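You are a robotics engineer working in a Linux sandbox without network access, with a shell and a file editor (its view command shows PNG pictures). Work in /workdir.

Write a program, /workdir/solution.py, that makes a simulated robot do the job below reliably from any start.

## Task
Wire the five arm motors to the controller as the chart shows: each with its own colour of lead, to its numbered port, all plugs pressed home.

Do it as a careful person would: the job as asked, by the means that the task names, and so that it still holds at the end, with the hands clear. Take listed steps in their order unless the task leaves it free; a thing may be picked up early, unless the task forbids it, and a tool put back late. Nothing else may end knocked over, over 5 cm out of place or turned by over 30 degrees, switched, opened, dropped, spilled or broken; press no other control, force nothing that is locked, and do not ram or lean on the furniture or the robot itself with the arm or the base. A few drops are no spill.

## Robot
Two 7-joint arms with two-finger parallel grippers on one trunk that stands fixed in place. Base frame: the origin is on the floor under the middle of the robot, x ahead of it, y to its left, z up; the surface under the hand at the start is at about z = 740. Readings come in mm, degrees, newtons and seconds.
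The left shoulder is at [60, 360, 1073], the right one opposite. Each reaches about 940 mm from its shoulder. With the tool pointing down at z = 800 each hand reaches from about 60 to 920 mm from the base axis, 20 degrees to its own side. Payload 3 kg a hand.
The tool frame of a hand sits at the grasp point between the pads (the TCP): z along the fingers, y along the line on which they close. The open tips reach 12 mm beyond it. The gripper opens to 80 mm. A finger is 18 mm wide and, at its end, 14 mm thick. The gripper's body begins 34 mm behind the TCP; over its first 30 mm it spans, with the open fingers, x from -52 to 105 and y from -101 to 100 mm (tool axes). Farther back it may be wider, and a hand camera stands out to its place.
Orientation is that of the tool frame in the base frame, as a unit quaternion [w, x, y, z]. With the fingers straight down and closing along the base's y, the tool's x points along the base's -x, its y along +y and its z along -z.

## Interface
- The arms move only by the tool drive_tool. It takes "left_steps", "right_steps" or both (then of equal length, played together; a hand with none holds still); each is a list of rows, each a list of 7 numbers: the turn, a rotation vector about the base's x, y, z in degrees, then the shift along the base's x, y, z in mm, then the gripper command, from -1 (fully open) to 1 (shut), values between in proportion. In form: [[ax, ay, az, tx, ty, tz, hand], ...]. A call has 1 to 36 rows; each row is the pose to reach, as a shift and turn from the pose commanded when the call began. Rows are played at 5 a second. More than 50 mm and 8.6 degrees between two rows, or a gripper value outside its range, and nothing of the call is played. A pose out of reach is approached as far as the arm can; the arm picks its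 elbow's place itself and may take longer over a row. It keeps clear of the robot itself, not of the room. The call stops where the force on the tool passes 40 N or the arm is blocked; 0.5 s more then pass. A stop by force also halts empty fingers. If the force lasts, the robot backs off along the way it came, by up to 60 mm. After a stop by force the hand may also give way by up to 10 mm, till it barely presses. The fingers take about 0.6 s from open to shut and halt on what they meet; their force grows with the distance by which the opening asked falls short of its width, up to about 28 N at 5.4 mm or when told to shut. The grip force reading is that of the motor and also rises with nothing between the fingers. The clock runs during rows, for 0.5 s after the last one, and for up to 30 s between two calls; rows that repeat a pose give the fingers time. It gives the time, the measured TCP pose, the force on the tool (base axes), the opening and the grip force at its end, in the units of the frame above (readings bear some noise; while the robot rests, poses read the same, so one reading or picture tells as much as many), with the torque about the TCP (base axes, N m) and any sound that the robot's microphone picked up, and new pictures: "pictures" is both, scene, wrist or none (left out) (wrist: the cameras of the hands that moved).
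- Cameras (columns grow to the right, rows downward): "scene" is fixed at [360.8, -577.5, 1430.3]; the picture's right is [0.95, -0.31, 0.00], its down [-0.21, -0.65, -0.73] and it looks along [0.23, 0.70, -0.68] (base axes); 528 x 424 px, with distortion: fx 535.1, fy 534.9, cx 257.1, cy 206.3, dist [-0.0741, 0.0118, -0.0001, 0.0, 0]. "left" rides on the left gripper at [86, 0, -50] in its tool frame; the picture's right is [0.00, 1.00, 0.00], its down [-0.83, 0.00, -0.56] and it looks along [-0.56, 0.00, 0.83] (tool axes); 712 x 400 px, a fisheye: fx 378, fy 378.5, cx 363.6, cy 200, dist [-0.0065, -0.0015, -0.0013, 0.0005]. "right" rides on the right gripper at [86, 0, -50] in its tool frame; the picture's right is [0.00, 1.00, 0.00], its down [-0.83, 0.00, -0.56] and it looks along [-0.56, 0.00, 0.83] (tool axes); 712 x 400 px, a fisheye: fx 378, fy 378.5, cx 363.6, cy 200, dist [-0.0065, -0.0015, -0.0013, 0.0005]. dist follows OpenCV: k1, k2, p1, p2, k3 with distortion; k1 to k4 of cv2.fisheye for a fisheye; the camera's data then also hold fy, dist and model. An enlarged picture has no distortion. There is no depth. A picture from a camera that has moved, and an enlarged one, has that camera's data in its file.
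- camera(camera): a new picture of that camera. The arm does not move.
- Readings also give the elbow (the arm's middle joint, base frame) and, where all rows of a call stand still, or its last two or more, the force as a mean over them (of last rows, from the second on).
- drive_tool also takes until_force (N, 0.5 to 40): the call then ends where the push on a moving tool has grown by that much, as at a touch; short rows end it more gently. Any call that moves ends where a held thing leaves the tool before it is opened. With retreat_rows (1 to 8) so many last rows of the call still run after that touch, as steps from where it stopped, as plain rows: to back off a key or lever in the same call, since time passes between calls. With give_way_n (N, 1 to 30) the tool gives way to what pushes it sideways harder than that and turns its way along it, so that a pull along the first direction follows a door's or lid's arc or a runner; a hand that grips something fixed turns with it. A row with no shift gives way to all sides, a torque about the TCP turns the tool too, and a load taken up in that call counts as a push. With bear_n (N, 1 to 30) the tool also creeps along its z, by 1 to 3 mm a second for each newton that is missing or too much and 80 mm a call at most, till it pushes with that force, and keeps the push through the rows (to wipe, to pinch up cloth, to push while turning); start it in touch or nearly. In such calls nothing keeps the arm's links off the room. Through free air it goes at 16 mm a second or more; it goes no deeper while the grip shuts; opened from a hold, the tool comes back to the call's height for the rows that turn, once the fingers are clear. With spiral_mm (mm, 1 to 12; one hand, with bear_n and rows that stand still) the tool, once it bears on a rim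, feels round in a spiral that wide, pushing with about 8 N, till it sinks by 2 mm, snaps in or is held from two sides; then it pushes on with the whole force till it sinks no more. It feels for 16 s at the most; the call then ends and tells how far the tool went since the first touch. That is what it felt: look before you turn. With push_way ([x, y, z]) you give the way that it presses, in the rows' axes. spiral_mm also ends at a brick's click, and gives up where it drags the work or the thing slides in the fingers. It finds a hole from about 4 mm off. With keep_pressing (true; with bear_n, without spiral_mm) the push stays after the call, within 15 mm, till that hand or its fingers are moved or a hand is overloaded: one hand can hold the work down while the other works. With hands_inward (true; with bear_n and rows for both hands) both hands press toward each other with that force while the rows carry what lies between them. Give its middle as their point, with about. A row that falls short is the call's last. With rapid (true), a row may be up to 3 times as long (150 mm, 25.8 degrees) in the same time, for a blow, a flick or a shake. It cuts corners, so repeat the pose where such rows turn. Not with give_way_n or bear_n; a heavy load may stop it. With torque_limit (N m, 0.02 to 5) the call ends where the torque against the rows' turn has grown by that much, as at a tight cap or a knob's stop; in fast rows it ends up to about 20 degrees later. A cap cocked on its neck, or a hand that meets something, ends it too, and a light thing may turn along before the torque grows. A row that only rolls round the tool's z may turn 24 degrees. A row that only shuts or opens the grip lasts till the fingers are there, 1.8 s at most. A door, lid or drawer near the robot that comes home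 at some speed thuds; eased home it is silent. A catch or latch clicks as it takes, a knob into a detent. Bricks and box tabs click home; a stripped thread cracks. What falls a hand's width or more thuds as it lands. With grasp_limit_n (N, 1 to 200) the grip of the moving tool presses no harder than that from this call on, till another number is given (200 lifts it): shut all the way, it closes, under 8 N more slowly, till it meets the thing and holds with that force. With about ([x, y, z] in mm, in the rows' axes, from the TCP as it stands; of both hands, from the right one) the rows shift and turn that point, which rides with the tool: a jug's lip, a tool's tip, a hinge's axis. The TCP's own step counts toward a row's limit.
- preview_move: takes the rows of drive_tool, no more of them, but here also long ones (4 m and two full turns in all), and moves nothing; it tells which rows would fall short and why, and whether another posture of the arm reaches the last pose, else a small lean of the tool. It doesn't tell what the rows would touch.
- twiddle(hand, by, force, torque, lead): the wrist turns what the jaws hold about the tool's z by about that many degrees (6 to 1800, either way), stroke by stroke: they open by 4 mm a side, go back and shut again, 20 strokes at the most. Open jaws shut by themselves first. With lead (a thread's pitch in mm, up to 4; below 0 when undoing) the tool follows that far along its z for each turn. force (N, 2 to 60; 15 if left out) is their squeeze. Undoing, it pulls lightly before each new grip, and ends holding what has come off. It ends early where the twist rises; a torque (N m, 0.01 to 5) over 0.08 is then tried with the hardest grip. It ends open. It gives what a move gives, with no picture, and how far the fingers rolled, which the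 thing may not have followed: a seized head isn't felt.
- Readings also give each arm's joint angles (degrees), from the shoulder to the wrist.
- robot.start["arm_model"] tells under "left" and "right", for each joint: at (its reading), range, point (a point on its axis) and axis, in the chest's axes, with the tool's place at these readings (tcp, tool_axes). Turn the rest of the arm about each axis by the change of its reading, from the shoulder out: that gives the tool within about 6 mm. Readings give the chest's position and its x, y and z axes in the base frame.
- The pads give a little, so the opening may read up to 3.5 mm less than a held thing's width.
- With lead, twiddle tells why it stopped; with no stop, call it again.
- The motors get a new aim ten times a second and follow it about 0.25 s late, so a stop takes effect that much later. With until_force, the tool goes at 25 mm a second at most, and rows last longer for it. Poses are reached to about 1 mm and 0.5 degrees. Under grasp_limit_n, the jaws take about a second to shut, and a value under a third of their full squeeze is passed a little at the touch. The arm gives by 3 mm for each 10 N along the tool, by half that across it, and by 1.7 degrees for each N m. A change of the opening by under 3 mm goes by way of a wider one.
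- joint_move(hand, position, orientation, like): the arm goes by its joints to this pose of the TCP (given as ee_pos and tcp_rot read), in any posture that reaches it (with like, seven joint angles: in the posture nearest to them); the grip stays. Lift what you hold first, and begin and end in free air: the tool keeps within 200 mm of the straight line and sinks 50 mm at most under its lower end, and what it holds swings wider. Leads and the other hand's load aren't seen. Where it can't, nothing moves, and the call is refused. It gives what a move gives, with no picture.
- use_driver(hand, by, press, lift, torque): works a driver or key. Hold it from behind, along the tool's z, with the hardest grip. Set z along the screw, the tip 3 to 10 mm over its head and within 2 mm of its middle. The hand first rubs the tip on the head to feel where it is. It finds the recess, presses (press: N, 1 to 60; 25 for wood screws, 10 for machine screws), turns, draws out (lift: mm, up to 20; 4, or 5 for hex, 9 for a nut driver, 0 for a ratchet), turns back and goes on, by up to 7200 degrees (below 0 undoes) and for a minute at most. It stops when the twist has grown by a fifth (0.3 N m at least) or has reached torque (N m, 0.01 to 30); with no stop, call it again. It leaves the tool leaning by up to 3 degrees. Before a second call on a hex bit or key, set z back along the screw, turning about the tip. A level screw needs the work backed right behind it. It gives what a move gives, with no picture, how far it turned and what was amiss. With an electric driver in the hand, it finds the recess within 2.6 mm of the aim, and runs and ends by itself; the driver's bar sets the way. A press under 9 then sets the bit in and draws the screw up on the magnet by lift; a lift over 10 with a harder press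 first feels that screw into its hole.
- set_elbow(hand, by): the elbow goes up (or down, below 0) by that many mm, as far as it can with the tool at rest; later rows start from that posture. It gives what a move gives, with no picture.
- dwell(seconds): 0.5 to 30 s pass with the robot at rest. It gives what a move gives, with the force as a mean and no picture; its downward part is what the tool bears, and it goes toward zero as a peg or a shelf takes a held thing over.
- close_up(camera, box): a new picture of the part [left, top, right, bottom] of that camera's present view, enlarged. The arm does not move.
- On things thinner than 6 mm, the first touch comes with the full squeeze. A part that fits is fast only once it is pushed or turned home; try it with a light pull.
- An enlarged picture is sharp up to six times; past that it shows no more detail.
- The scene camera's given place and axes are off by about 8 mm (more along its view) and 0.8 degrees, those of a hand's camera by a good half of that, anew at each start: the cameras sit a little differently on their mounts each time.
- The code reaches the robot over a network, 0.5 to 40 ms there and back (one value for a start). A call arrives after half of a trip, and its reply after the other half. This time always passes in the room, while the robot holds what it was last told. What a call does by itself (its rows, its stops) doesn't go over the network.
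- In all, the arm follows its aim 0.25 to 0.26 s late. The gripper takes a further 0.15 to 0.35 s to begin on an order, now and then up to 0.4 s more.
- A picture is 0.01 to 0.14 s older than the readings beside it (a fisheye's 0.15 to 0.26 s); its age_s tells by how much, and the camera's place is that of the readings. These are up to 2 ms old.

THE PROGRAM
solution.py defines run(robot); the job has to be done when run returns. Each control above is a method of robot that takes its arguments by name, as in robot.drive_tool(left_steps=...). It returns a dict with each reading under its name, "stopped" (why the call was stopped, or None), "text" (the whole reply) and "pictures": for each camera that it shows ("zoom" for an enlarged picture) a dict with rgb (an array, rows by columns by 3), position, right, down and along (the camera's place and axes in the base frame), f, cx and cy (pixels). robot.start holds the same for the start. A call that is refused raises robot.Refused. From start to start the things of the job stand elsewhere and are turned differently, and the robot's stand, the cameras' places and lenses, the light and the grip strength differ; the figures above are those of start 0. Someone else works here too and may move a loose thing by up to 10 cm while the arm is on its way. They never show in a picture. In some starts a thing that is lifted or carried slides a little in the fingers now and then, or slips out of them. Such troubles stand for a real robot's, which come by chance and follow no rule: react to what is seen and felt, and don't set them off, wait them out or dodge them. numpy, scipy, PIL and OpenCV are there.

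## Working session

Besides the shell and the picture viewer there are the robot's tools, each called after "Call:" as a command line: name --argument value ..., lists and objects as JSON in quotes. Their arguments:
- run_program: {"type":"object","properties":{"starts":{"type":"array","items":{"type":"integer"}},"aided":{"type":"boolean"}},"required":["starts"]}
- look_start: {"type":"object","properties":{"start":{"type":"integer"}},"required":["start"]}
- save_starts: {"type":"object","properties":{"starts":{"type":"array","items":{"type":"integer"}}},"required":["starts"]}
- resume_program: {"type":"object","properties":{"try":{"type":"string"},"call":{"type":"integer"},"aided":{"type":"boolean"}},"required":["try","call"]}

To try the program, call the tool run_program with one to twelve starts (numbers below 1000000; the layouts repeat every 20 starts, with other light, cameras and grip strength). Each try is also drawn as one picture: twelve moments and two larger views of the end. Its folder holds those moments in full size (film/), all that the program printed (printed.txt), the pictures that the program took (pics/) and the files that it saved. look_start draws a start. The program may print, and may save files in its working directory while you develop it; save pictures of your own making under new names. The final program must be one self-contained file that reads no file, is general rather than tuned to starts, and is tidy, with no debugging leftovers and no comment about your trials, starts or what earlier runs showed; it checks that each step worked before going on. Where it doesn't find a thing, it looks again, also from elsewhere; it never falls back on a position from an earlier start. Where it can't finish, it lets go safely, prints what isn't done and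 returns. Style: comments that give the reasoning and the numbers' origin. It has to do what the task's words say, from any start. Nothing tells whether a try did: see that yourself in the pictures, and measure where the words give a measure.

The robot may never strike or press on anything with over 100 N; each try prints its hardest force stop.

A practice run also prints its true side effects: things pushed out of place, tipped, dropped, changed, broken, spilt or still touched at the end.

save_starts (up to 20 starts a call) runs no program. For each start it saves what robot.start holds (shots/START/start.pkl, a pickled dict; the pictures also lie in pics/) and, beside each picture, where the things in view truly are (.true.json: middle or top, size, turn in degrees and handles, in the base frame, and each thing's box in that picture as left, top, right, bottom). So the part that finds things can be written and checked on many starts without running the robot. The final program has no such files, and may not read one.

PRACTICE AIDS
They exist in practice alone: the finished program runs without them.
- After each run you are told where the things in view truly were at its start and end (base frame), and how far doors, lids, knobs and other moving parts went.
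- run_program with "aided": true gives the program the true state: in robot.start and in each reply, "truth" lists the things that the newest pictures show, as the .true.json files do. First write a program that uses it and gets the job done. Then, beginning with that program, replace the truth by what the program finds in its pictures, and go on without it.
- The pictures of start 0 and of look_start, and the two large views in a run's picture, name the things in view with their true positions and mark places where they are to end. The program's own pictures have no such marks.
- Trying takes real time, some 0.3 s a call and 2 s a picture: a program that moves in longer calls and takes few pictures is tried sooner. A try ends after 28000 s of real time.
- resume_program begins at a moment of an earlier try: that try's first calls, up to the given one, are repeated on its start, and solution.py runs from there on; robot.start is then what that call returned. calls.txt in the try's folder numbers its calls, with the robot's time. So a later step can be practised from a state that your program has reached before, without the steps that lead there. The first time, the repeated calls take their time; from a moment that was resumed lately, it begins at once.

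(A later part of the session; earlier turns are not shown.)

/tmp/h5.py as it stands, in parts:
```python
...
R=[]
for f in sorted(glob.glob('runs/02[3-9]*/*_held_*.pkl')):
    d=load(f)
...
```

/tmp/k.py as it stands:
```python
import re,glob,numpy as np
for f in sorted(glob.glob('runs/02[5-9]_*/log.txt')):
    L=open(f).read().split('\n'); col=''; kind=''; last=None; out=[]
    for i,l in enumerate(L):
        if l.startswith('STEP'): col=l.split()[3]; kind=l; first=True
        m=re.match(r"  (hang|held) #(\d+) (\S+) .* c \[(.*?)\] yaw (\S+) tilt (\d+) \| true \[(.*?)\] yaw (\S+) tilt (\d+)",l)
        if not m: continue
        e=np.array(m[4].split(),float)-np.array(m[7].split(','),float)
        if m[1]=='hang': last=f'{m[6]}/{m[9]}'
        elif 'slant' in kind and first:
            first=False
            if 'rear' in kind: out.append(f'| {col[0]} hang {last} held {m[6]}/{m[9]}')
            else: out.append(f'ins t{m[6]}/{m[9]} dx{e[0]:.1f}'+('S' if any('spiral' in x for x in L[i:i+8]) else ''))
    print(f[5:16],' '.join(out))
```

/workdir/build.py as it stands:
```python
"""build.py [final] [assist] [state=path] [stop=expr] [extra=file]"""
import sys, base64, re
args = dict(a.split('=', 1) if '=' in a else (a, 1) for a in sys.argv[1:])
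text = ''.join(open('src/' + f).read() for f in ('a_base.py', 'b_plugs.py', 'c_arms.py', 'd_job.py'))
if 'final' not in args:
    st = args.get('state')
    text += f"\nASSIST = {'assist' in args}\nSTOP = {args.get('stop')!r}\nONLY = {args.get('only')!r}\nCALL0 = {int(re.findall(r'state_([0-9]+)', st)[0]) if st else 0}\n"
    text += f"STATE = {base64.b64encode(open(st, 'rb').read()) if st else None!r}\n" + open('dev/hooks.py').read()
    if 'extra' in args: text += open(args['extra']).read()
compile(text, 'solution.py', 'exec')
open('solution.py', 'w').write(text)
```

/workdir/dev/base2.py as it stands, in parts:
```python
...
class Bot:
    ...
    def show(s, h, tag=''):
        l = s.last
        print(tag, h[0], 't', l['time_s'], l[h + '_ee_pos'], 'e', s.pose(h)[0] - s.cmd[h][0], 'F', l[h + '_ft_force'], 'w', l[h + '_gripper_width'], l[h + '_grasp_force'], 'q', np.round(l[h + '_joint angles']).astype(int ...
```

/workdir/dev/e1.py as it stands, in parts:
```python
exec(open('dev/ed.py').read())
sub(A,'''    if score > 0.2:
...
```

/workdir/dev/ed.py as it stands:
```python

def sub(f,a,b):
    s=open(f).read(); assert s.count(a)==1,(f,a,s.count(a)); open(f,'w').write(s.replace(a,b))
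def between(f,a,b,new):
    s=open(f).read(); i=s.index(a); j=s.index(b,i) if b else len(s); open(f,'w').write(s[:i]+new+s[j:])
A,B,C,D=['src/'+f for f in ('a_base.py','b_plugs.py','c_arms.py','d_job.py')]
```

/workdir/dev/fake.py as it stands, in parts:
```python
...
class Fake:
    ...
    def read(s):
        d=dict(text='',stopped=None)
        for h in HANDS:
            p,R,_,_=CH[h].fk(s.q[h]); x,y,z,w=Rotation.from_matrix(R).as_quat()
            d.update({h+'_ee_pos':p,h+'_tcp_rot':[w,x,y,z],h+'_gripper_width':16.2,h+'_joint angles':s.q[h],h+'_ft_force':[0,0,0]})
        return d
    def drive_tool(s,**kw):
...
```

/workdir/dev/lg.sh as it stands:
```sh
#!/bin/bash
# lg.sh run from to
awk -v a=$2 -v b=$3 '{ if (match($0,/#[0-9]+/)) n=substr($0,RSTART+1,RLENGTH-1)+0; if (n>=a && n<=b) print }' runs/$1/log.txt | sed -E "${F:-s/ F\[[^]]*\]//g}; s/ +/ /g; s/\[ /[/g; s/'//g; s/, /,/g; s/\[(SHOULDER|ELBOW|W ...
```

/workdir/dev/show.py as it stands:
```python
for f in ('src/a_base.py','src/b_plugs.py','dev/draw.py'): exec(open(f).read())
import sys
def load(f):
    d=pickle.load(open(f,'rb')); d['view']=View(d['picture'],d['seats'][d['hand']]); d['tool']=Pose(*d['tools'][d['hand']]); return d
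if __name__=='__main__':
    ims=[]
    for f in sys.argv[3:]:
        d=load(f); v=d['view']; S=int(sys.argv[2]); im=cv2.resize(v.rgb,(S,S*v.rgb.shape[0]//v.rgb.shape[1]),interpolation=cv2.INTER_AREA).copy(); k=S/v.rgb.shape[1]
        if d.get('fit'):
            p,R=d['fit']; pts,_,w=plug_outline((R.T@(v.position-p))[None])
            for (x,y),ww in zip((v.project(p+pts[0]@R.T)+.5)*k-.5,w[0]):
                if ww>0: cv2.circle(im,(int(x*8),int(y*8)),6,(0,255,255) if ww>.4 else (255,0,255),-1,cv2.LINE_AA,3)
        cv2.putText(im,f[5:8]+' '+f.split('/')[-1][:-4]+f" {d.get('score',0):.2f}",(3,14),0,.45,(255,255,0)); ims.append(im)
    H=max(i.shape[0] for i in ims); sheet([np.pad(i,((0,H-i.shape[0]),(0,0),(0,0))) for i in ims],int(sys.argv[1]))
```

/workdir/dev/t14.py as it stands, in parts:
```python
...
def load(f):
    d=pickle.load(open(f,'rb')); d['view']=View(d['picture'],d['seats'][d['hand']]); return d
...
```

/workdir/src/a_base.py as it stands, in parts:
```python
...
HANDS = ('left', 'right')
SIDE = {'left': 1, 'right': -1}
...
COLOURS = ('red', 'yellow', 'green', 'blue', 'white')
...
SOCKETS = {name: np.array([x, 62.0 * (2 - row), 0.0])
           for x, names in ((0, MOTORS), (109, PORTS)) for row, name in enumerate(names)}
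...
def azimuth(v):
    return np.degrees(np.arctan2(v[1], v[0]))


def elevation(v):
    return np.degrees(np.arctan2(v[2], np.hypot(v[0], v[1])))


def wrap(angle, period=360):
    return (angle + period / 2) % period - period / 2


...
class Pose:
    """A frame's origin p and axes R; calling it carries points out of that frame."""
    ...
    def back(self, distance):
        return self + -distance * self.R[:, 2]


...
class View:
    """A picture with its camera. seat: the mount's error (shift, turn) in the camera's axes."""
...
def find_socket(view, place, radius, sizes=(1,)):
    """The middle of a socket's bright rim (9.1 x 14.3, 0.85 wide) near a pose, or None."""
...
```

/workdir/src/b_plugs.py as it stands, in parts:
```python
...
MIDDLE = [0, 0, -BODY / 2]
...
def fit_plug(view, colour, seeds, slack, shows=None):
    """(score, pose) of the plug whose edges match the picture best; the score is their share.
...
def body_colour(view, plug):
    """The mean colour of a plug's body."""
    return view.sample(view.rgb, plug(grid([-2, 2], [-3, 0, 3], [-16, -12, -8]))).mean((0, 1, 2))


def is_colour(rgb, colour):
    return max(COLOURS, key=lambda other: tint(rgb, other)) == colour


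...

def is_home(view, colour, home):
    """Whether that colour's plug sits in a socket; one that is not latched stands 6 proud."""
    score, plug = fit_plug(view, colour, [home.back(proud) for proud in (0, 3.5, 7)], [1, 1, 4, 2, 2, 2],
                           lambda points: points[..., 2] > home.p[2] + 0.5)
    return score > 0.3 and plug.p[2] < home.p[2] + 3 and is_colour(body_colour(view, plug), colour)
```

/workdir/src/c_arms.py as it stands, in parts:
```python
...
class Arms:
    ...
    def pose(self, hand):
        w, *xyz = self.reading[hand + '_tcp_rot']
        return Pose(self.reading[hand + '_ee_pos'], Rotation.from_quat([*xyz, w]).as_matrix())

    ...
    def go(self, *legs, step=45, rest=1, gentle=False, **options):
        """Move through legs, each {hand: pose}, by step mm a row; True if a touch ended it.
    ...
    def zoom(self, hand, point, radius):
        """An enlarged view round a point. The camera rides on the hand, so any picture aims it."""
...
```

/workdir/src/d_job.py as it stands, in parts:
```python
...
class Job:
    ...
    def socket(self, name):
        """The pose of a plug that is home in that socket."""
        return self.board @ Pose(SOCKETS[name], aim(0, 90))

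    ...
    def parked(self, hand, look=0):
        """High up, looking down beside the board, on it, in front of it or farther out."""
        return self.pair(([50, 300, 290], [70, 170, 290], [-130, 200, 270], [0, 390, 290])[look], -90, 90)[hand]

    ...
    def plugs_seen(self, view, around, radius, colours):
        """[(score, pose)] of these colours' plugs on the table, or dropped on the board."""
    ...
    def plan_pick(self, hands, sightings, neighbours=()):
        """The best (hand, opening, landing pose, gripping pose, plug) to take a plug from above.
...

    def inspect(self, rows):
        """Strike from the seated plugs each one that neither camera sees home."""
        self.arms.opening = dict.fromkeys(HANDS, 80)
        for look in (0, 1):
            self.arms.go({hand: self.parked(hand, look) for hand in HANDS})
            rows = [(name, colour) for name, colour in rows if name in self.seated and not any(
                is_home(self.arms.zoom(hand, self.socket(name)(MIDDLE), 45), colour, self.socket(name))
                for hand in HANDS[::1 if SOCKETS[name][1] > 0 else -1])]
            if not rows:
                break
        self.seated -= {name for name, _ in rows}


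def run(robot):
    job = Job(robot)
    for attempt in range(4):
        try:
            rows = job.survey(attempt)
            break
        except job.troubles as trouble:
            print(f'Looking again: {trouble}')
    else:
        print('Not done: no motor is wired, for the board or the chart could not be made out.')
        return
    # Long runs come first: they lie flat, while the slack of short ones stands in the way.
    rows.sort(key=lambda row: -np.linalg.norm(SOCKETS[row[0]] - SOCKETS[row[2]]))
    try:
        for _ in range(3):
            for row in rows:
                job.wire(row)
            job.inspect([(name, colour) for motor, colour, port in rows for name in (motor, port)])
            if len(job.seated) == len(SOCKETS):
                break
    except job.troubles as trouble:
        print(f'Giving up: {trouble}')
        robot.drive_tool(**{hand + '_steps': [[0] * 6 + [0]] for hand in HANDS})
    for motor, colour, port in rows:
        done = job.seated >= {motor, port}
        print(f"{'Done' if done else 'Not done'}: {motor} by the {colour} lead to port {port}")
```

```bash
cd /workdir && cat > /tmp/h7.py <<'E'
import glob,pickle,collections,numpy as np
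for run in sorted(glob.glob('runs/02[589]_*')):
    S=collections.defaultdict(list)
    for f in sorted(glob.glob(run+'/[0-9]*.pkl')):
        d=pickle.load(open(f,'rb'))
        if not d.get('board'): continue
        for t in d['truth']:
            if t['name'].endswith('plug') and 795<t['centre'][2]<803:
                k=t['name'][0]+('P' if t['centre'][0]>d['board'][0][0]+50 else 'M'); v=(int(t['centre'][2]),t.get('tilt',0))
                if not S[k] or S[k][-1]!=v: S[k].append(v)
    print(run[5:],dict(S))
d=pickle.load(open('runs/029_start59/357_home_blue.pkl','rb'))
for t in d['truth']: print({k:v for k,v in t.items() if k!='box'})
E
python3 /tmp/h7.py | cut -c1-420; F='s/ q\[[^]]*\]//g' W=170 dev/lg.sh 029_start59 334 343
```

```text
025_start40 {'yP': [(798, 1), (798, 2), (798, 1)], 'yM': [(798, 4)], 'gP': [(798, 0)], 'gM': [(798, 1)], 'wP': [(798, 1)], 'wM': [(798, 1)], 'bP': [(798, 3), (798, 2)], 'bM': [(798, 2)]}
025_start46 {'yP': [(798, 2)], 'yM': [(798, 0)], 'gP': [(798, 1)], 'gM': [(798, 4)], 'wP': [(798, 1)], 'wM': [(798, 3)], 'rP': [(798, 2)], 'rM': [(798, 3)], 'bP': [(798, 0)], 'bM': [(799, 7)]}
028_start41 {'gP': [(798, 1), (798, 0)], 'gM': [(798, 1)], 'wP': [(798, 0)], 'wM': [(798, 5)]}
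028_start42 {'gP': [(798, 0)], 'gM': [(798, 4)], 'wP': [(798, 0)], 'wM': [(798, 4)], 'rP': [(798, 0)], 'rM': [(798, 4)], 'bP': [(798, 0)], 'bM': [(799, 7)], 'yP': [(798, 0)], 'yM': [(798, 5)]}
029_start53 {'yP': [(798, 1), (798, 0)], 'yM': [(798, 4)], 'gP': [(798, 0)], 'gM': [(798, 1)], 'wP': [(798, 1)], 'wM': [(798, 4)], 'rP': [(798, 0)], 'rM': [(798, 4)], 'bP': [(798, 2)], 'bM': [(799, 7)]}
029_start59 {'yP': [(798, 1)], 'yM': [(798, 2)], 'gP': [(798, 0)], 'gM': [(798, 4)], 'wP': [(798, 1)], 'wM': [(798, 4), (798, 3)], 'rP': [(798, 1), (798, 0)], 'rM': [(798, 4)], 'bP': [(798, 3), (798, 2)], 'bM': [(799, 6)]}
{'name': 'red motor lead', 'centre': [615.0, 118.0, 850.0], 'corners': [[582.0, 98.0, 873.0], [690.0, 102.0, 820.0], [690.0, 103.0, 833.0], [578.0, 165.0, 837.0]], 'top_z': 875.0}
{'name': 'red plug', 'centre': [690.0, 102.0, 798.0], 'size': [17.0, 12.0, 32.0], 'yaw': -90.0, 'tilt': 0, 'foot_top_z': [782.0, 814.0]}
{'name': 'red plug', 'centre': [580.0, 164.0, 798.0], 'size': [17.0, 12.0, 32.0], 'yaw': -90.0, 'tilt': 4, 'foot_top_z': [782.0, 815.0]}
{'name': 'yellow motor lead', 'centre': [647.0, 44.0, 855.0], 'corners': [[582.0, 102.0, 820.0], [681.0, -25.0, 845.0], [690.0, -22.0, 820.0], [583.0, 102.0, 829.0]], 'top_z': 874.0}
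{'name': 'yellow plug', 'centre': [581.0, 102.0, 798.0], 'size': [17.0, 12.0, 32.0], 'yaw': -90.0, 'tilt': 2, 'foot_top_z': [782.0, 814.0]}
{'name': 'yellow plug', 'centre': [690.0, -22.0, 798.0], 'size': [17.0, 12.0, 32.0], 'yaw': 90.0, 'tilt': 1, 'foot_top_z': [782.0, 814.0]}
{'name': 'green motor lead', 'centre': [622.0, 107.0, 843.0], 'corners': [[583.0, 40.0, 820.0], [596.0, 36.0, 839.0], [690.0, 164.0, 820.0], [690.0, 164.0, 824.0]], 'top_z': 857.0}
{'name': 'green plug', 'centre': [690.0, 164.0, 798.0], 'size': [17.0, 12.0, 32.0], 'yaw': -91.0, 'tilt': 0, 'foot_top_z': [782.0, 814.0]}
{'name': 'green plug', 'centre': [582.0, 40.0, 798.0], 'size': [17.0, 12.0, 32.0], 'yaw': -90.0, 'tilt': 4, 'foot_top_z': [782.0, 815.0]}
{'name': 'blue motor lead', 'centre': [620.0, -81.0, 847.0], 'corners': [[588.0, -100.0, 852.0], [614.0, -123.0, 854.0], [688.0, -84.0, 820.0], [585.0, -23.0, 820.0]], 'top_z': 854.0}
{'name': 'blue plug', 'centre': [690.0, -84.0, 798.0], 'size': [17.0, 12.0, 32.0], 'yaw': 91.0, 'tilt': 2, 'foot_top_z': [782.0, 815.0]}
{'name': 'blue plug', 'centre': [582.0, -22.0, 799.0], 'size': [17.0, 12.0, 32.0], 'yaw': -90.0, 'tilt': 6, 'foot_top_z': [782.0, 815.0]}
{'name': 'white motor lead', 'centre': [645.0, -31.0, 859.0], 'corners': [[583.0, -84.0, 820.0], [589.0, -84.0, 844.0], [691.0, 40.0, 820.0], [690.0, 40.0, 837.0]], 'top_z': 888.0}
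{'name': 'white plug', 'centre': [582.0, -84.0, 798.0], 'size': [17.0, 12.0, 32.0], 'yaw': -90.0, 'tilt': 3, 'foot_top_z': [782.0, 815.0]}
{'name': 'white plug', 'centre': [690.0, 40.0, 798.0], 'size': [17.0, 12.0, 32.0], 'yaw': -90.0, 'tilt': 1, 'foot_top_z': [782.0, 814.0]}
{'name': 'wiring chart', 'centre': [911.0, 117.0, 873.0], 'size': [420.0, 193.0, 265.0], 'yaw': -87.0, 'tilt': 0, 'foot_top_z': [740.0, 1005.0]}
 #334 t762.4 n27 l [581.7,-22.4,839.7] F[-0.4,1.6,-0.8] w16.7 e93 r [630.6,-261.3,1079.1] F[-0.1,0.3,-0.4] w30.5 e-356
 held #335 0.84 moved [0.2 -0.5 -0.7] [0. 1.1 -0.1] c [579.6 -22.7 828.2] yaw -90 tilt 1 | true [578.0,-22.0,828.0] yaw -89 tilt 11
 #336 t764.2 n5 l [584.5,-22.0,821.2] F[0.1,-0.1,-0.2] w16.7 e92
 #337 t764.9 n1 l [583.6,-21.7,821.1] F[1.3,0.2,-0.1] w16.7 e88
 #338 t767.4 n14 {until_force: 17} l [584.2,-22.9,816.9] F[-1.0,-0.6,1.4] w16.7 e87
 NOTE #338 ["stopped in row 10 (left hand): the force on the tool changed by as much as was asked; the commanded pose now lies on the rows line,as far along as the tool g
 #339 t771.6 n2 {bear_n: 18,spiral_mm: 5,push_way: [0,0,-1]} l [585.1,-22.3,810.0] F[1.3,-0.4,-0.2] w16.7 e85
 NOTE #339 [the left tool went since the first touch: [1.2,0.3,-6.7],heard: snap,stopped in row 2 (left hand): it sank and bears again,or is held from two sides; the comm
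 #340 t772.3 n1 l [585.1,-22.3,810.0] F[0.5,0.1,0.2] w16.7 e85
 #341 t773.7 n1 l [585.1,-22.3,810.0] F[-1.4,-0.7,0.3] w29.5 e85
 #342 t776.0 n9 l [551.6,-23.7,990.0] F[0.0,0.8,-0.4] w29.5 e162
 #343 t780.2 n18 l [633.0,340.0,1080.5] F[-1.2,0.2,-0.4] w79.9 e311 r [630.5,-261.3,1080.1] F[-0.3,0.3,0.7] w80.0 e-355
```

```bash
cd /workdir && python3 - <<'E'
exec(open('dev/ed.py').read())
between(B,"def is_home(",None,'''def is_home(view, colour, home):
    """Whether that colour's plug sits in a socket; None where cables hide it too much to tell."""
    if find_socket(view, home, 4) is not None:
        return False
    # A plug that is not latched stands 6 proud. Chance fits score up to 0.25.
    score, plug = fit_plug(view, colour, [home.back(proud) for proud in (0, 3.5, 7)], [1, 1, 4, 2, 2, 2],
                           lambda points: points[..., 2] > home.p[2] + 0.5)
    proud = plug.p[2] - home.p[2]
    if is_colour(body_colour(view, plug), colour) and score > (0.3 if proud < 3.5 else 0.42):
        return bool(proud < 3.5)
    return None
''')
between(D,"    def inspect(","def run(",'''    def inspect(self, rows):
        """Strike from the plugs that were heard to snap in each one that is now seen not home."""
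        arms = self.arms
        arms.opening = dict.fromkeys(HANDS, 80)
        unsure = {name: colour for motor, colour, port in rows for name in self.seated & {motor, port}}
        for look in (0, 1):
            arms.go({hand: self.parked(hand, look) for hand in HANDS})
            for hand, name in itertools.product(HANDS, sorted(unsure)):
                home = self.socket(name)
                if name in unsure and (look or SOCKETS[name][1] * SIDE[hand] >= 0):
                    verdict = is_home(arms.zoom(hand, home(MIDDLE), 45), unsure[name], home)
                    if verdict is not None:
                        del unsure[name]
                    if verdict is False:
                        self.seated.remove(name)
            if not unsure:
                break


''')
sub(D,"job.inspect([(name, colour) for motor, colour, port in rows for name in (motor, port)])","job.inspect(rows)")
E
cat > /tmp/h6.py <<'E'
exec(open('dev/show.py').read().split("if __name__")[0])
import collections; R=collections.defaultdict(str)
for f in sorted(glob.glob('runs/02*/*_home_*.pkl')):
    d=load(f); R[f.split('/')[1]]+=str(is_home(d['view'],d['colour'],Pose(*d['home'])))[0]
print(dict(R))
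E
python3 /tmp/h6.py
cat > /tmp/p.py <<'E'
exec(open('dev/fake.py').read().split("ROWS5")[0])
import time
for f,row in (('029_start59/088_lying_green',('ELBOW','green','1')),('029_start59/152_lying_white',('GRIPPER','white','3')),('029_start59/227_lying_red',('WAIST','red','2')),('029_start59/293_lying_blue',('WRIST','blue','5'))):
    d=pickle.load(open(f'runs/{f}.pkl','rb')); r=Fake(); j=Job(r); j.board=Pose(*d['board']); j.chart=Pose(*d['chart']); j.motor,j.colour,j.port=row; j.seated=d['seated']
    h=d['hand']; j.arms.pose=lambda h: Pose(*d['tools'][h]); v=View(d['picture'],d['seats'][h]); c=d['surface'][13,13]; c=np.nanmean(d['surface'].reshape(-1,3),0); c=j.arms.pose(h).p
    t0=time.process_time(); own=j.plugs_seen(v,c,130,[j.colour]); t1=time.process_time(); nb=j.plugs_seen(v,c,80,set(COLOURS)-{j.colour}); t2=time.process_time()
    _,op,landing,tool,plug=j.plan_pick([h],own,nb); t3=time.process_time()
    print(f,[p.p.round().tolist() for s,p in nb],op,landing.p.round(),tool.p.round(),round(elevation(tool.R[:,2])),round(wrap(azimuth(tool.R[:,1])-90-azimuth(plug.R[:,2]))),f'{t1-t0:.1f} {t2-t1:.1f} {t3-t2:.1f}')
E
python3 /tmp/p.py
```

```text
{'023_start22': 'TT', '024_start21': 'TNT', '024_start23': 'TT', '024_start26': 'TT', '024_start28': 'TT', '025_start40': 'TTNTTTNTTTTTNTTTNTTT', '025_start46': 'NTTNTTTTTTNNTT', '027_start31': 'FFFFFFFFFFFFFFFFFFFFFFFF', '027_start40': 'FFFFFFFFFFFFFFFFFFFFFFFF', '028_start42': 'TTTTTTNNTTNTTTTTTTTTT', '029_start53': 'TTTTTNTTTTT', '029_start59': 'TTNTTTTTTNNTT'}
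029_start59/088_lying_green [] 33.0 [473. 131. 756.] [473. 131. 756.] -80 40 0.8 1.3 0.1
029_start59/152_lying_white [[636.0, 246.0, 746.0], [679.0, 251.0, 746.0]] 31.75 [716. 272. 755.] [716. 272. 755.] -90 -30 1.3 1.3 0.2
029_start59/227_lying_red [] 28.0 [633. 259. 756.] [633. 259. 756.] -80 0 0.7 1.4 0.2
029_start59/293_lying_blue [] 28.0 [ 553. -283.  755.] [ 553. -283.  755.] -90 -180 0.5 1.6 0.2
```

```bash
cd /workdir && python3 build.py && python3 -m pyflakes solution.py 2>&1 | head; cat src/*.py | awk '{n=length($0); if(n>100)a++; if(n>110)b++; if (n>120)c++} END{print NR,a,b,c}'
```

```text
python3.13: No module named pyflakes
1281 57 14 
```

Call:
run_program --starts '[67,78]' --aided true

```text
start 67: the program ran to its end; ended at 784 s after 314 calls; force stops 0; side effects: none; picture: runs/030_start67/film.png
truly, at the start (base frame, mm): red motor lead middle [695.0, 298.0, 743.0]; red plug middle [641.0, 232.0, 746.0], turned -24.0 degrees; red plug middle [681.0, 214.0, 746.0], turned -24.0 degrees; yellow motor lead middle [716.0, -272.0, 743.0]; yellow plug middle [687.0, -192.0, 746.0], turned 5.0 degrees; yellow plug middle [731.0, -189.0, 746.0], turned 5.0 degrees; green motor lead middle [557.0, 323.0, 743.0]; green plug middle [549.0, 238.0, 746.0], turned 9.0 degrees; green plug middle [592.0, 246.0, 746.0], turned 9.0 degrees; blue motor lead middle [508.0, -257.0, 743.0]; blue plug middle [462.0, -185.0, 746.0], turned 18.0 degrees; blue plug middle [504.0, -172.0, 746.0], turned 18.0 degrees; white motor lead middle [800.0, 218.0, 743.0]; white plug middle [749.0, 150.0, 746.0], turned -22.0 degrees; white plug middle [790.0, 134.0, 746.0], turned -22.0 degrees; rumpled club t-shirt middle [610.0, -521.0,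 777.0]
truly, at the end (base frame, mm): red motor lead middle [632.0, 75.0, 869.0]; red plug middle [582.0, 115.0, 798.0], turned -90.0 degrees; red plug middle [690.0, 52.0, 798.0], turned -90.0 degrees; yellow motor lead middle [648.0, 0.0, 853.0]; yellow plug middle [581.0, 52.0, 798.0], turned 90.0 degrees; yellow plug middle [691.0, -72.0, 799.0], turned 90.0 degrees; green motor lead middle [623.0, 56.0, 843.0]; green plug middle [690.0, 114.0, 798.0], turned -90.0 degrees; green plug middle [581.0, -10.0, 798.0], turned -89.0 degrees; blue motor lead middle [638.0, -98.0, 870.0]; blue plug middle [581.0, -72.0, 798.0], turned 89.0 degrees; blue plug middle [690.0, -133.0, 798.0], turned 90.0 degrees; white motor lead middle [648.0, -82.0, 834.0]; white plug middle [690.0, -10.0, 798.0], turned -90.0 degrees; white plug middle [581.0, -134.0, 798.0], turned 92.0 degrees; wiring chart middle [928.0, -75.0, 873.0], turned -88.0 degrees
  calibrated (array([581.1,  -9.3, 789.9]), np.float64(-0.05), {'left': array([0.5, 0. , 6.4, 0.1, 0.1, 0.5]), 'right': array([-2.1,  3.1, -2.2, -0.1,  0.7,  0.6])}) from [578.7 -20.  790. ] in 6.1s
  chart [835.6 -78.9 739.9] WAr2 SHy4 ELg1 WRb5 GRw3
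   NOTE #229 ['the left tool went since the first touch: [-1.2, -0.5, -7.6]', 'heard: snap', 'stopped in row 2 (left hand): it sank and bears again, or is held from two sides; the commanded pose is now the measured one']
  home #308 yellow [690.1 -71.4 789.9] None
  home #313 yellow [690.1 -71.4 789.9] None
Done: SHOULDER by the yellow lead to port 4
Done: ELBOW by the green lead to port 1
Done: GRIPPER by the white lead to port 3
Done: WAIST by the red lead to port 2
Done: WRIST by the blue lead to port 5
END #314 t783.7 real 1860s cpu 309s ['1', '2', '3', '4', '5', 'ELBOW', 'GRIPPER', 'SHOULDER', 'WAIST', 'WRIST']

start 78: the program ran to its end; ended at 748 s after 314 calls; force stops 0; side effects: none; picture: runs/030_start78/film.png
truly, at the start (base frame, mm): red motor lead middle [692.0, 356.0, 743.0]; red plug middle [682.0, 272.0, 746.0], turned 8.0 degrees; red plug middle [725.0, 278.0, 746.0], turned 8.0 degrees; yellow motor lead middle [751.0, -262.0, 743.0]; yellow plug middle [771.0, -180.0, 746.0], turned -29.0 degrees; yellow plug middle [809.0, -201.0, 746.0], turned -29.0 degrees; green motor lead middle [523.0, 302.0, 743.0]; green plug middle [478.0, 230.0, 746.0], turned -17.0 degrees; green plug middle [520.0, 217.0, 746.0], turned -17.0 degrees; blue motor lead middle [647.0, -247.0, 743.0]; blue plug middle [642.0, -162.0, 746.0], turned -11.0 degrees; blue plug middle [685.0, -171.0, 746.0], turned -11.0 degrees; white motor lead middle [812.0, 334.0, 743.0]; white plug middle [768.0, 262.0, 746.0], turned -17.0 degrees; white plug middle [810.0, 249.0, 746.0], turned -17.0 degrees; rumpled club t-shirt middle [660.0, -471.0, 777.0]
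truly, at the end (base frame, mm): red motor lead middle [681.0, 122.0, 869.0]; red plug middle [631.0, 164.0, 798.0], turned -90.0 degrees; red plug middle [740.0, 102.0, 798.0], turned -91.0 degrees; yellow motor lead middle [696.0, 48.0, 821.0]; yellow plug middle [740.0, -22.0, 798.0], turned 89.0 degrees; yellow plug middle [631.0, 103.0, 798.0], turned -90.0 degrees; green motor lead middle [688.0, 101.0, 862.0]; green plug middle [631.0, 41.0, 798.0], turned -90.0 degrees; green plug middle [740.0, 164.0, 798.0], turned -90.0 degrees; blue motor lead middle [678.0, -44.0, 823.0]; blue plug middle [740.0, -83.0, 798.0], turned 91.0 degrees; blue plug middle [631.0, -22.0, 798.0], turned 89.0 degrees; white motor lead middle [685.0, -24.0, 819.0]; white plug middle [740.0, 40.0, 798.0], turned -90.0 degrees; white plug middle [633.0, -84.0, 799.0], turned -90.0 degrees; rumpled club t-shirt middle [660.0, -471.0, 777.0]
  calibrated (array([631.3,  40.7, 789.9]), np.float64(-0.01), {'left': array([-3.4, -0.6, -4.3,  0.3,  0.2,  0.1]), 'right': array([ 1.3, -0.5,  3.3,  0.2, -0.1, -0.1])}) from [636.   46.7 790. ] in 5.0s
  chart [879.1 -52.7 739.9] WAr2 SHy4 ELg1 WRb5 GRw3
   NOTE #181 ['the right tool went since the first touch: [3.2, -0.7, -3.6]']
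Done: SHOULDER by the yellow lead to port 4
Done: ELBOW by the green lead to port 1
Done: GRIPPER by the white lead to port 3
Done: WAIST by the red lead to port 2
Done: WRIST by the blue lead to port 5
END #314 t746.3 real 1798s cpu 268s ['1', '2', '3', '4', '5', 'ELBOW', 'GRIPPER', 'SHOULDER', 'WAIST', 'WRIST']
```

```bash
cd /workdir && F='s/ q\[[^]]*\]//g' W=190 dev/lg.sh 030_start78 165 192; echo; F='s/ q\[[^]]*\]//g' W=190 dev/lg.sh 030_start67 44 72; sed -i 's/02\[589\]_/030_/' /tmp/h7.py; python3 /tmp/h7.py | head -2; sed -i 's/02\[5-9\]_/03*_/' /tmp/k.py; python3 /tmp/k.py
```

```text
 #165 t412.7 n8 r [438.0,91.3,1208.4] F[1.0,0.0,-0.4] w54.2 e-328
 #166 t414.0 n1 r [437.9,91.3,1208.4] F[-1.3,1.1,-0.6] w16.6 e-328
STEP #166 t414.0 white {left: rear,right: slant}  03:02:51
 held #167 0.76 moved [-0.8 -0.1 0.1] [-0. -13.5 -0.1] c [437.3 93. 1196.3] yaw -17 tilt 29 | true [437.0,93.0,1197.0] yaw -17 tilt 16
 held #168 0.45 moved [-2.7 -0.5 2.8] [0.2 -0.5 -0.2] c [397.4 62.4 1383.1] yaw -77 tilt 20 | true [399.0,63.0,1384.0] yaw -77 tilt 20
 #169 t422.8 n36 l [739.9,41.0,835.5] F[-0.7,-0.1,-0.1] w16.1 e241 r [585.4,-24.5,868.3] F[-0.8,-0.2,0.0] w16.6 e-288
 held #170 0.48 moved [3.3 -0.4 -0.8] [-0.5 0.2 -0.1] c [736.6 40.5 820.8] yaw -90 tilt 0 | true [741.0,41.0,819.0] yaw 89 tilt 1
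 #171 t424.8 n5 l [739.9,40.9,824.7] F[-0.3,-0.4,-0.3] w16.1 e237
 #172 t428.0 n14 {until_force: 17} l [739.7,40.2,814.7] F[-0.5,0.3,0.9] w16.1 e240
 NOTE #172 [heard: snap,"stopped in row 13 (left hand): the force on the tool changed by as much as was asked; the commanded pose now lies on the rows line,as far along as the tool got"]
 #173 t428.7 n1 l [739.8,40.1,814.7] F[-3.6,1.0,2.5] w16.1 e237
 #174 t429.8 n1 l [740.7,39.7,814.5] F[0.4,0.5,0.0] w30.0 e237
STEP #174 t429.8 white {left: None,right: slant}  03:03:58
 #175 t436.0 n28 l [681.6,340.7,1078.9] F[-0.3,0.3,0.7] w30.0 e368 r [635.1,-83.5,839.2] F[0.8,0.5,0.3] w16.6 e-145
 held #176 0.77 moved [-0.4 0.3 -0.2] [0.2 -1.6 -0.1] c [630.7 -83.2 828.2] yaw 90 tilt 2 | true [630.0,-83.0,828.0] yaw -89 tilt 13
 #177 t438.0 n5 r [636.7,-83.5,821.1] F[-0.3,0.4,0.1] w16.6 e-146
 #178 t438.7 n1 r [636.7,-83.6,820.2] F[0.3,0.1,-0.1] w16.6 e-149
 #179 t439.4 n1 r [636.3,-83.7,821.1] F[0.3,-0.2,-0.2] w16.6 e-145
 #180 t442.1 n14 {until_force: 17} r [636.2,-83.5,815.9] F[-0.3,0.2,2.5] w16.6 e-146
 NOTE #180 ["stopped in row 11 (right hand): the force on the tool changed by as much as was asked; the commanded pose now lies on the rows line,as far along as the tool got"]
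 #181 t458.9 n2 {bear_n: 18,spiral_mm: 5,push_way: [0,0,-1]} r [639.6,-83.9,812.1] F[-0.4,-1.5,8.3] w16.6 e-142
 NOTE #181 [the right tool went since the first touch: [3.2,-0.7,-3.6]]
 #182 t460.7 n6 r [640.1,-83.4,827.2] F[-0.2,-0.1,-0.3] w16.6 e-142
 held #183 0.80 moved [0.5 0. -0.4] [-0.2 1.9 0.1] c [635. -83.1 816.3] yaw 89 tilt 2 | true [635.0,-83.0,817.0] yaw 89 tilt 14
 #184 t462.6 n5 r [636.0,-83.3,819.8] F[0.1,-0.6,0.4] w16.6 e-146
 #185 t463.4 n1 r [635.9,-83.3,819.6] F[0.0,-0.4,-0.3] w16.6 e-144
 #186 t464.1 n1 r [635.6,-82.8,820.5] F[-0.1,0.3,0.3] w16.6 e-146
 #187 t464.8 n1 r [636.7,-84.5,820.6] F[-0.7,-0.4,0.1] w16.6 e-143
 #188 t465.5 n1 r [635.7,-84.1,820.6] F[0.2,-0.3,-0.5] w16.6 e-143
 #189 t468.8 n14 {until_force: 17} r [637.3,-83.7,809.7] F[-0.8,-2.6,13.8] w16.6 e-146
 NOTE #189 [heard: snap]
 #190 t469.5 n1 r [637.4,-83.6,809.7] F[0.7,-0.3,1.7] w16.6 e-146
 #191 t470.6 n1 r [637.3,-83.6,808.4] F[0.1,-0.7,0.1] w30.3 e-143
 #192 t472.9 n9 r [602.8,-84.0,986.4] F[1.3,0.0,0.0] w30.3 e-198
STEP #192 t472.9 red {left: None,right: None}  03:05:55

 #44 t102.2 n20 l [422.2,-26.5,1235.7] F[0.1,0.7,0.9] w54.5 e340 r [452.4,-54.3,1397.7] F[-0.5,0.1,-0.3] w16.5 e-314
 hang #45 0.67 guess [438.5 -87.6 1197.5] c [444.6 -89.1 1197.2] yaw 11 tilt 19 | true [444.0,-88.0,1197.0] yaw 6 tilt 23
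 #46 t106.5 n2 l [431.3,-41.7,1228.7] F[-0.3,-0.8,0.3] w54.5 e333
 hang #47 0.72 guess [444.6 -89.1 1197.2] c [445.3 -90.8 1197.3] yaw 8 tilt 18 | true [444.0,-88.0,1197.0] yaw 6 tilt 23
 #48 t111.8 n8 l [443.4,-87.6,1208.6] F[-0.6,0.2,-1.0] w54.5 e319
 #49 t113.2 n1 l [443.4,-87.6,1208.6] F[-0.1,0.2,-0.2] w16.4 e319
STEP #49 t113.2 yellow {left: slant,right: rear} [] 02:50:50
 held #50 0.73 moved [0.8 0.2 -2.1] [-0.2 -3.8 0.3] c [444.9 -88.1 1197.4] yaw 8 tilt 21 | true [445.0,-87.0,1197.0] yaw 9 tilt 23
 held #51 0.48 moved [-1.9 -0.2 0.3] [0.5 -1. -0.2] c [459.1 -50.5 1382.1] yaw -58 tilt 21 | true [460.0,-50.0,1382.0] yaw -58 tilt 10
 #52 t119.4 n22 l [535.5,-6.1,868.9] F[0.4,0.9,0.1] w16.4 e293 r [691.5,-70.7,836.0] F[0.2,-0.7,0.2] w16.4 e-308
 held #53 0.62 moved [-2.4 0.3 1.2] [0.4 5.1 -0. ] c [694.5 -70.4 818.4] yaw -90 tilt 5 | true [694.0,-71.0,819.0] yaw -90 tilt 10
 #54 t121.5 n5 r [689.9,-71.6,825.9] F[-0.1,0.5,0.4] w16.4 e-310
 #55 t124.5 n14 {until_force: 17} r [689.5,-71.0,815.8] F[-0.8,-0.3,0.6] w16.4 e-311
 NOTE #55 [heard: snap,"stopped in row 12 (right hand): the force on the tool changed by as much as was asked; the commanded pose now lies on the rows line,as far along as the tool got"]
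 #56 t125.3 n1 r [689.5,-71.0,815.8] F[-0.1,-1.4,0.4] w16.4 e-311
 #57 t126.7 n1 r [689.5,-71.1,815.7] F[0.3,1.3,-0.4] w30.3 e-311
STEP #57 t126.7 yellow {left: slant,right: None}  02:51:29
 #58 t133.8 n29 l [584.2,53.2,838.9] F[-0.3,-0.3,-0.1] w16.3 e116 r [631.4,-309.4,1080.2] F[0.1,0.0,0.0] w30.3 e-369
 held #59 0.73 moved [0.4 0.2 0.5] [-0. -1.4 0.2] c [580.8 53.5 827.4] yaw -90 tilt 1 | true [580.0,53.0,828.0] yaw -90 tilt 2
 #60 t136.0 n5 l [585.1,52.4,821.7] F[-0.5,0.5,0.3] w16.3 e115
 #61 t136.8 n1 l [585.0,52.3,820.6] F[0.1,0.9,-0.2] w16.3 e115
 #62 t140.3 n14 {until_force: 17} l [585.0,52.3,809.0] F[-0.8,-2.0,0.3] w16.3 e118
 NOTE #62 [heard: snap,"stopped in row 14 (left hand): the force on the tool changed by as much as was asked; the commanded pose now lies on the rows line,as far along as the tool got"]
 #63 t141.1 n1 l [585.0,52.3,809.0] F[0.7,-0.2,1.3] w16.3 e118
 #64 t142.2 n1 l [585.1,52.8,809.0] F[0.5,-0.4,0.0] w29.5 e118
 #65 t144.7 n10 l [545.7,54.2,983.4] F[0.2,-0.4,0.0] w29.5 e180
STEP #65 t144.7 green {left: None,right: None}  02:52:01
 #66 t148.9 n18 l [631.3,290.4,1079.6] F[0.6,0.6,0.4] w49.8 e292 r [631.4,-309.4,1080.3] F[-0.3,0.2,-0.2] w50.0 e-369
 #67 t151.9 n0 joint_move l [631.7,290.5,1079.4] F[-0.1,-0.6,-0.5] w49.8 e349
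 #68 t153.5 n0 joint_move r [631.6,-309.0,1080.1] F[-0.8,0.9,0.6] w50.0 e-360
 lying #69 0.9s [(1.12,549,239,-79),(1.04,592,246,-79)] | true [(549.0,238.0,746.0,9.0),(592.0,246.0,746.0,9.0)]
 lying #70 0.3s [] | true [(549.0,238.0,746.0,9.0),(592.0,246.0,746.0,9.0)]
 #71 t161.9 n10 l [589.0,257.5,845.8] F[-0.3,-0.8,0.2] w49.8 e352 r [631.0,-309.9,1079.9] F[-0.1,0.3,0.3] w50.0 e-357
 lying #72 0.6s [(1.4,592,246,-81),(1.36,549,239,-80)] | true [(549.0,238.0,746.0,9.0),(592.0,246.0,746.0,9.0)]
 lying #72 0.6s [(1.31,641,232,-114)] | true [(641.0,232.0,746.0,-24.0),(681.0,214.0,746.0,-24.0)]
 lying #72 0.3s [] | true [(749.0,150.0,746.0,-22.0),(790.0,134.0,746.0,-22.0)]
 lying #72 0.2s [] | true [(462.0,-185.0,746.0,18.0),(504.0,-172.0,746.0,18.0)]
 lying #72 0.2s [] | true [(581.0,52.0,798.0,90.0),(692.0,-71.0,799.0,90.0)]
030_start67 {'yP': [(799, 7), (799, 6)], 'yM': [(798, 1), (798, 0), (798, 1)], 'gP': [(798, 0)], 'gM': [(798, 2)], 'wP': [(798, 0)], 'wM': [(798, 0)], 'rP': [(798, 2)], 'rM': [(798, 4)], 'bP': [(798, 1)], 'bM': [(798, 0)]}
030_start78 {'yP': [(798, 0)], 'yM': [(798, 2)], 'gP': [(798, 0)], 'gM': [(798, 2)], 'wP': [(798, 1)], 'wM': [(799, 9), (799, 8)], 'rP': [(798, 1)], 'rM': [(798, 1)], 'bP': [(798, 1)], 'bM': [(798, 1)]}
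030_start67 | y hang 18/23 held 21/23 ins t1/2 dx0.8 | g hang 14/17 held 15/17 ins t4/2 dx-0.7 | w hang 10/15 held 15/14 ins t2/1 dx1.1 | r hang 21/18 held 22/18 ins t2/5 dx-0.5 | b hang 17/23 held 19/23 ins t5/4 dx0.2
030_start78 | y hang 10/14 held 15/14 ins t1/1 dx1.2 | g hang 12/17 held 15/17 ins t4/1 dx0.3 | w hang 16/16 held 29/16 ins t2/13 dx0.7S | r hang 11/18 held 21/17 ins t2/4 dx2.0 | b hang 9/17 held 13/16 ins t1/3 dx0.5
```

```bash
cd /workdir && F='s/ q\[[^]]*\]//g' W=190 dev/lg.sh 030_start67 28 43 | grep -E "held|hang|STEP"; sed -n 54,57p runs/030_start67/calls.txt; cp solution.py /tmp/sol_dev.py; cat > solution.py <<'E'
import numpy as np
def run(robot):
    h='right'
    def show(tag,r):
        t=robot.camera(camera='scene').get('truth',[])
        print(tag,r['time_s'],r[h+'_ee_pos'],r[h+'_ft_force'],r[h+'_moment'],r[h+'_gripper_width'],r[h+'_grasp_force'],r['stopped'],[(x['centre'],x['tilt']) for x in t if x['name']=='yellow plug' and x['centre'][0]>650])
    show('start',robot.start)
    r=robot.drive_tool(right_steps=[[0,0,0,0,0,0,1]]*3,grasp_limit_n=8); show('light',r)
    r=robot.drive_tool(right_steps=[[0,0,0,0,0,-z,1] for z in (1,2,3,4,4)]); show('down4',r)
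    r=robot.drive_tool(right_steps=[[0,0,0,0,0,-z,1] for z in (1,2,3,3)]); show('down7',r)
    r=robot.drive_tool(right_steps=[[0,0,0,0,0,0,.25]]); show('open',r)
    r=robot.dwell(seconds=2); show('later',r)
E
```

```text
 hang #28 0.74 guess [450.1 0.4 997.9] c [453. 0.9 1001.5] yaw 6 tilt 9 | true [452.0,4.0,998.0] yaw 6 tilt 9
 hang #30 0.62 guess [453. 0.9 1001.5] c [451. 2.5 1002.4] yaw 5 tilt 14 | true [451.0,5.0,998.0] yaw 5 tilt 8
STEP #32 t70.0 yellow {left: side,right: any} [] 02:49:15
 held #35 0.70 moved [3.9 0.3 1.5] [-0.1 -0.2 -0.2] c [451. -9.8 1039.7] yaw -0 tilt 34 | true [451.0,-7.0,1041.0] yaw -1 tilt 24
STEP #40 t82.6 yellow {left: None,right: rear} [] 02:49:44
 hang #42 0.81 guess [440. -90. 1198.] c [461.5 -85.7 1197.5] yaw 68 tilt 20 | true [460.0,-84.0,1197.0] yaw 64 tilt 22
 hang #43 0.80 guess [440. -90. 1198.] c [461.1 -84.5 1197.4] yaw 69 tilt 20 | true [460.0,-84.0,1197.0] yaw 64 tilt 22
54 121.5 s drive_tool
55 124.5 s drive_tool
56 125.3 s drive_tool
57 126.7 s drive_tool
```

Call:
resume_program --try "030_start67" --call 55 --aided true

```text
start 67: the program ran to its end; ended at 134 s after 11 calls; force stops 0; side effects: yellow motor lead a is still touched; yellow motor lead is still touched; picture: runs/031_start67/film.png
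truly, at the start (base frame, mm): red motor lead middle [695.0, 298.0, 743.0]; red plug middle [641.0, 232.0, 746.0], turned -24.0 degrees; red plug middle [681.0, 214.0, 746.0], turned -24.0 degrees; yellow motor lead middle [716.0, -272.0, 743.0]; yellow plug middle [687.0, -192.0, 746.0], turned 5.0 degrees; yellow plug middle [731.0, -189.0, 746.0], turned 5.0 degrees; green motor lead middle [557.0, 323.0, 743.0]; green plug middle [549.0, 238.0, 746.0], turned 9.0 degrees; green plug middle [592.0, 246.0, 746.0], turned 9.0 degrees; blue motor lead middle [508.0, -257.0, 743.0]; blue plug middle [462.0, -185.0, 746.0], turned 18.0 degrees; blue plug middle [504.0, -172.0, 746.0], turned 18.0 degrees; white motor lead middle [800.0, 218.0, 743.0]; white plug middle [749.0, 150.0, 746.0], turned -22.0 degrees; white plug middle [790.0, 134.0, 746.0], turned -22.0 degrees; rumpled club t-shirt middle [610.0, -521.0, 777.0]
truly, at the end (base frame, mm): red motor lead middle [695.0, 298.0, 743.0]; red plug middle [641.0, 232.0, 746.0], turned -24.0 degrees; red plug middle [681.0, 214.0, 746.0], turned -24.0 degrees; yellow motor lead middle [617.0, -39.0, 882.0]; yellow plug middle [534.0, -4.0, 856.0], turned 24.0 degrees; yellow plug middle [693.0, -71.0, 803.0], turned 90.0 degrees; green motor lead middle [557.0, 323.0, 743.0]; green plug middle [549.0, 238.0, 746.0], turned 9.0 degrees; green plug middle [592.0, 246.0, 746.0], turned 9.0 degrees; blue motor lead middle [508.0, -257.0, 743.0]; blue plug middle [462.0, -185.0, 746.0], turned 18.0 degrees; blue plug middle [504.0, -172.0, 746.0], turned 18.0 degrees; white motor lead middle [800.0, 218.0, 743.0]; white plug middle [749.0, 150.0, 746.0], turned -22.0 degrees; white plug middle [790.0, 134.0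, 746.0], turned -22.0 degrees; wiring chart middle [928.0, -75.0, 873.0], turned -88.0 degrees
start 124.3 [691.9, -71.1, 820.9] [3.3, 0.1, 0.5] [0.02, -0.2, 0.0] 16.5 21.1 stopped in row 12 (right hand): the force on the tool changed by as much as was asked; the commanded pose now lies on the row's line, as far along as the tool got [([695.0, -71.0, 802.0], 18)]
light 125.5 [690.1, -71.2, 821.3] [1.8, -0.4, 2.0] [-0.02, -0.07, 0.01] 16.6 8.5 None [([694.0, -71.0, 802.0], 15)]
down4 127.0 [690.4, -71.3, 821.1] [0.4, -0.4, 8.6] [0.01, -0.03, -0.01] 16.6 9.1 None [([694.0, -71.0, 802.0], 15)]
down7 128.9 [690.6, -71.3, 819.2] [0.0, -1.9, 11.1] [-0.04, -0.05, -0.02] 16.6 7.8 None [([694.0, -71.0, 802.0], 16)]
open 130.9 [690.3, -71.3, 819.2] [0.5, 0.3, -0.1] [-0.04, -0.01, -0.02] 30.0 0.0 None [([693.0, -71.0, 802.0], 13)]
later 133.5 [690.3, -71.4, 819.2] [0.3, 0.2, 0.6] [0.01, 0.03, 0.03] 30.0 0.1 None [([693.0, -71.0, 803.0], 12)]
```

```bash
cd /workdir && cp /tmp/sol_dev.py solution.py; python3 dev/show.py 3 520 runs/030_start67/0{28,30,35,53}_h*.pkl runs/030_start78/1{64,67}_h*.pkl; sed -e 's/02\[3-9\]\*/030*/; s/if k==.slant.: print/if 1: print/' /tmp/h3.py > /tmp/h5.py; python3 /tmp/h5.py
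```

```text
030_start67/035_yellow 0.00  1.6  11 | 0.71  2.9  10 | 0.70  3.0  10 | 0.72  3.0  11 | 0.72  3.0  11 | 0.72  3.0  11
030_start67/050_yellow 0.00  3.7  -5 | 0.85  1.5   3 | 0.73  1.1  -2 | 0.69  0.5  -5 | 0.68  0.7  -5 | 0.69  0.6  -5
030_start67/088_green 0.00  3.0  -1 | 0.84  0.9  -0 | 0.84  0.8  -0 | 0.84  0.8  -0 | 0.84  0.9  -0 | 0.84  0.9  -0
030_start67/105_green 0.00  3.5  -3 | 0.71  1.3  -0 | 0.68  1.3  -2 | 0.67  1.2  -3 | 0.66  1.2  -3 | 0.67  1.1  -3
030_start67/153_white 0.00  0.5   0 | 0.81  0.8   1 | 0.81  0.7   0 | 0.81  0.7   0 | 0.81  0.7   0 | 0.81  0.7   0
030_start67/172_white 0.00  4.4  -4 | 0.86  0.9   5 | 0.79  1.0   1 | 0.73  0.6  -4 | 0.74  0.7  -4 | 0.74  0.7  -4
030_start67/208_red 0.00  3.9  -2 | 0.83  1.3   0 | 0.83  1.4   0 | 0.83  1.3   0 | 0.84  1.2   0 | 0.81  1.4   0
030_start67/223_red 0.00  3.9   3 | 0.79 -0.2  13 | 0.75 -0.0   4 | 0.75  0.2   4 | 0.75  0.1   4 | 0.75  0.0   4
030_start67/267_blue 0.00  2.2  -1 | 0.76  0.4   1 | 0.73  0.2  -0 | 0.73 -1.0  -1 | 0.73 -1.0  -1 | 0.74 -1.0  -1
030_start67/284_blue 0.00  2.4  -6 | 0.73  1.1   2 | 0.62  0.0  -4 | 0.54 -0.5  -6 | 0.55 -0.6  -6 | 0.55 -0.5  -6
030_start78/046_yellow 0.00  1.9  -2 | 0.80 -2.3 -13 | 0.76  0.6  -1 | 0.76  0.5  -1 | 0.76  0.5  -2 | 0.76  0.5  -2
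030_start78/061_yellow 0.00  1.2  -4 | 0.85  0.4   5 | 0.72  0.0   1 | 0.62 -0.5  -4 | 0.62 -0.5  -4 | 0.62 -0.4  -4
030_start78/097_green 0.00  2.3  -0 | 0.78 -0.0  -1 | 0.81  0.1  -0 | 0.78  0.1  -0 | 0.78  0.1  -0 | 0.78  0.1  -0
030_start78/114_green 0.00  0.2  -6 | 0.77  0.6  -4 | 0.62 -0.2  -2 | 0.59 -0.6  -5 | 0.58 -0.8  -6 | 0.58 -0.8  -6
030_start78/152_white 0.00  1.3  -0 | 0.79  1.2  -1 | 0.79  1.2  -1 | 0.79  1.3  -0 | 0.79  1.3  -0 | 0.79  1.3  -0
030_start78/167_white 0.00  1.2  -0 | 0.75  0.1   6 | 0.66  0.3   4 | 0.64 -0.1   0 | 0.65 -0.0   0 | 0.63 -0.0   0
030_start78/214_red 0.00  2.0  -1 | 0.78 -2.2 -13 | 0.74  0.6  -1 | 0.77  0.1  -1 | 0.76  0.4  -1 | 0.75  0.5  -1
030_start78/229_red 0.00  1.3  -6 | 0.73  0.9   5 | 0.63  1.4  -2 | 0.56 -0.0  -6 | 0.54  1.2  -5 | 0.56  1.0  -6
030_start78/269_blue 0.00  4.2  -2 | 0.73  0.7  -0 | 0.73  0.6  -1 | 0.74  0.0  -1 | 0.72 -0.1  -1 | 0.71 -0.2  -2
030_start78/286_blue 0.00 -1.2  -7 | 0.69  1.7   2 | 0.58 -0.0  -3 | 0.54 -0.8  -6 | 0.52 -0.4  -7 | 0.53 -0.5  -7
slant 10
[[0.0, 1.87, 0.85, -4.77], [0.76, 0.88, 0.5, 3.66], [0.67, 0.16, 0.46, -1.61], [0.63, -0.06, 0.58, -4.44], [0.63, 0.01, 0.51, -4.38], [0.63, -0.0, 0.52, -4.58]]
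[[0.0, 3.97, 1.38, 6.32], [0.85, 1.51, 0.83, 6.59], [0.75, 1.28, 0.83, 4.13], [0.73, 0.81, 0.95, 5.86], [0.74, 1.19, 0.99, 6.3], [0.74, 0.99, 0.98, 6.3]]
side 10
[[0.0, 2.09, -1.33, -1.1], [0.78, 0.71, -0.79, -0.38], [0.78, 0.69, -0.7, -0.23], [0.78, 0.63, -0.51, -0.48], [0.77, 0.61, -0.62, -0.47], [0.77, 0.6, -0.61, -0.46]]
[[0.0, 3.94, 3.44, 2.84], [0.84, 2.37, 1.65, 12.72], [0.83, 1.52, 1.59, 2.1], [0.83, 1.52, 0.97, 2.39], [0.84, 1.43, 1.01, 2.54], [0.81, 1.59, 1.08, 2.62]]
```

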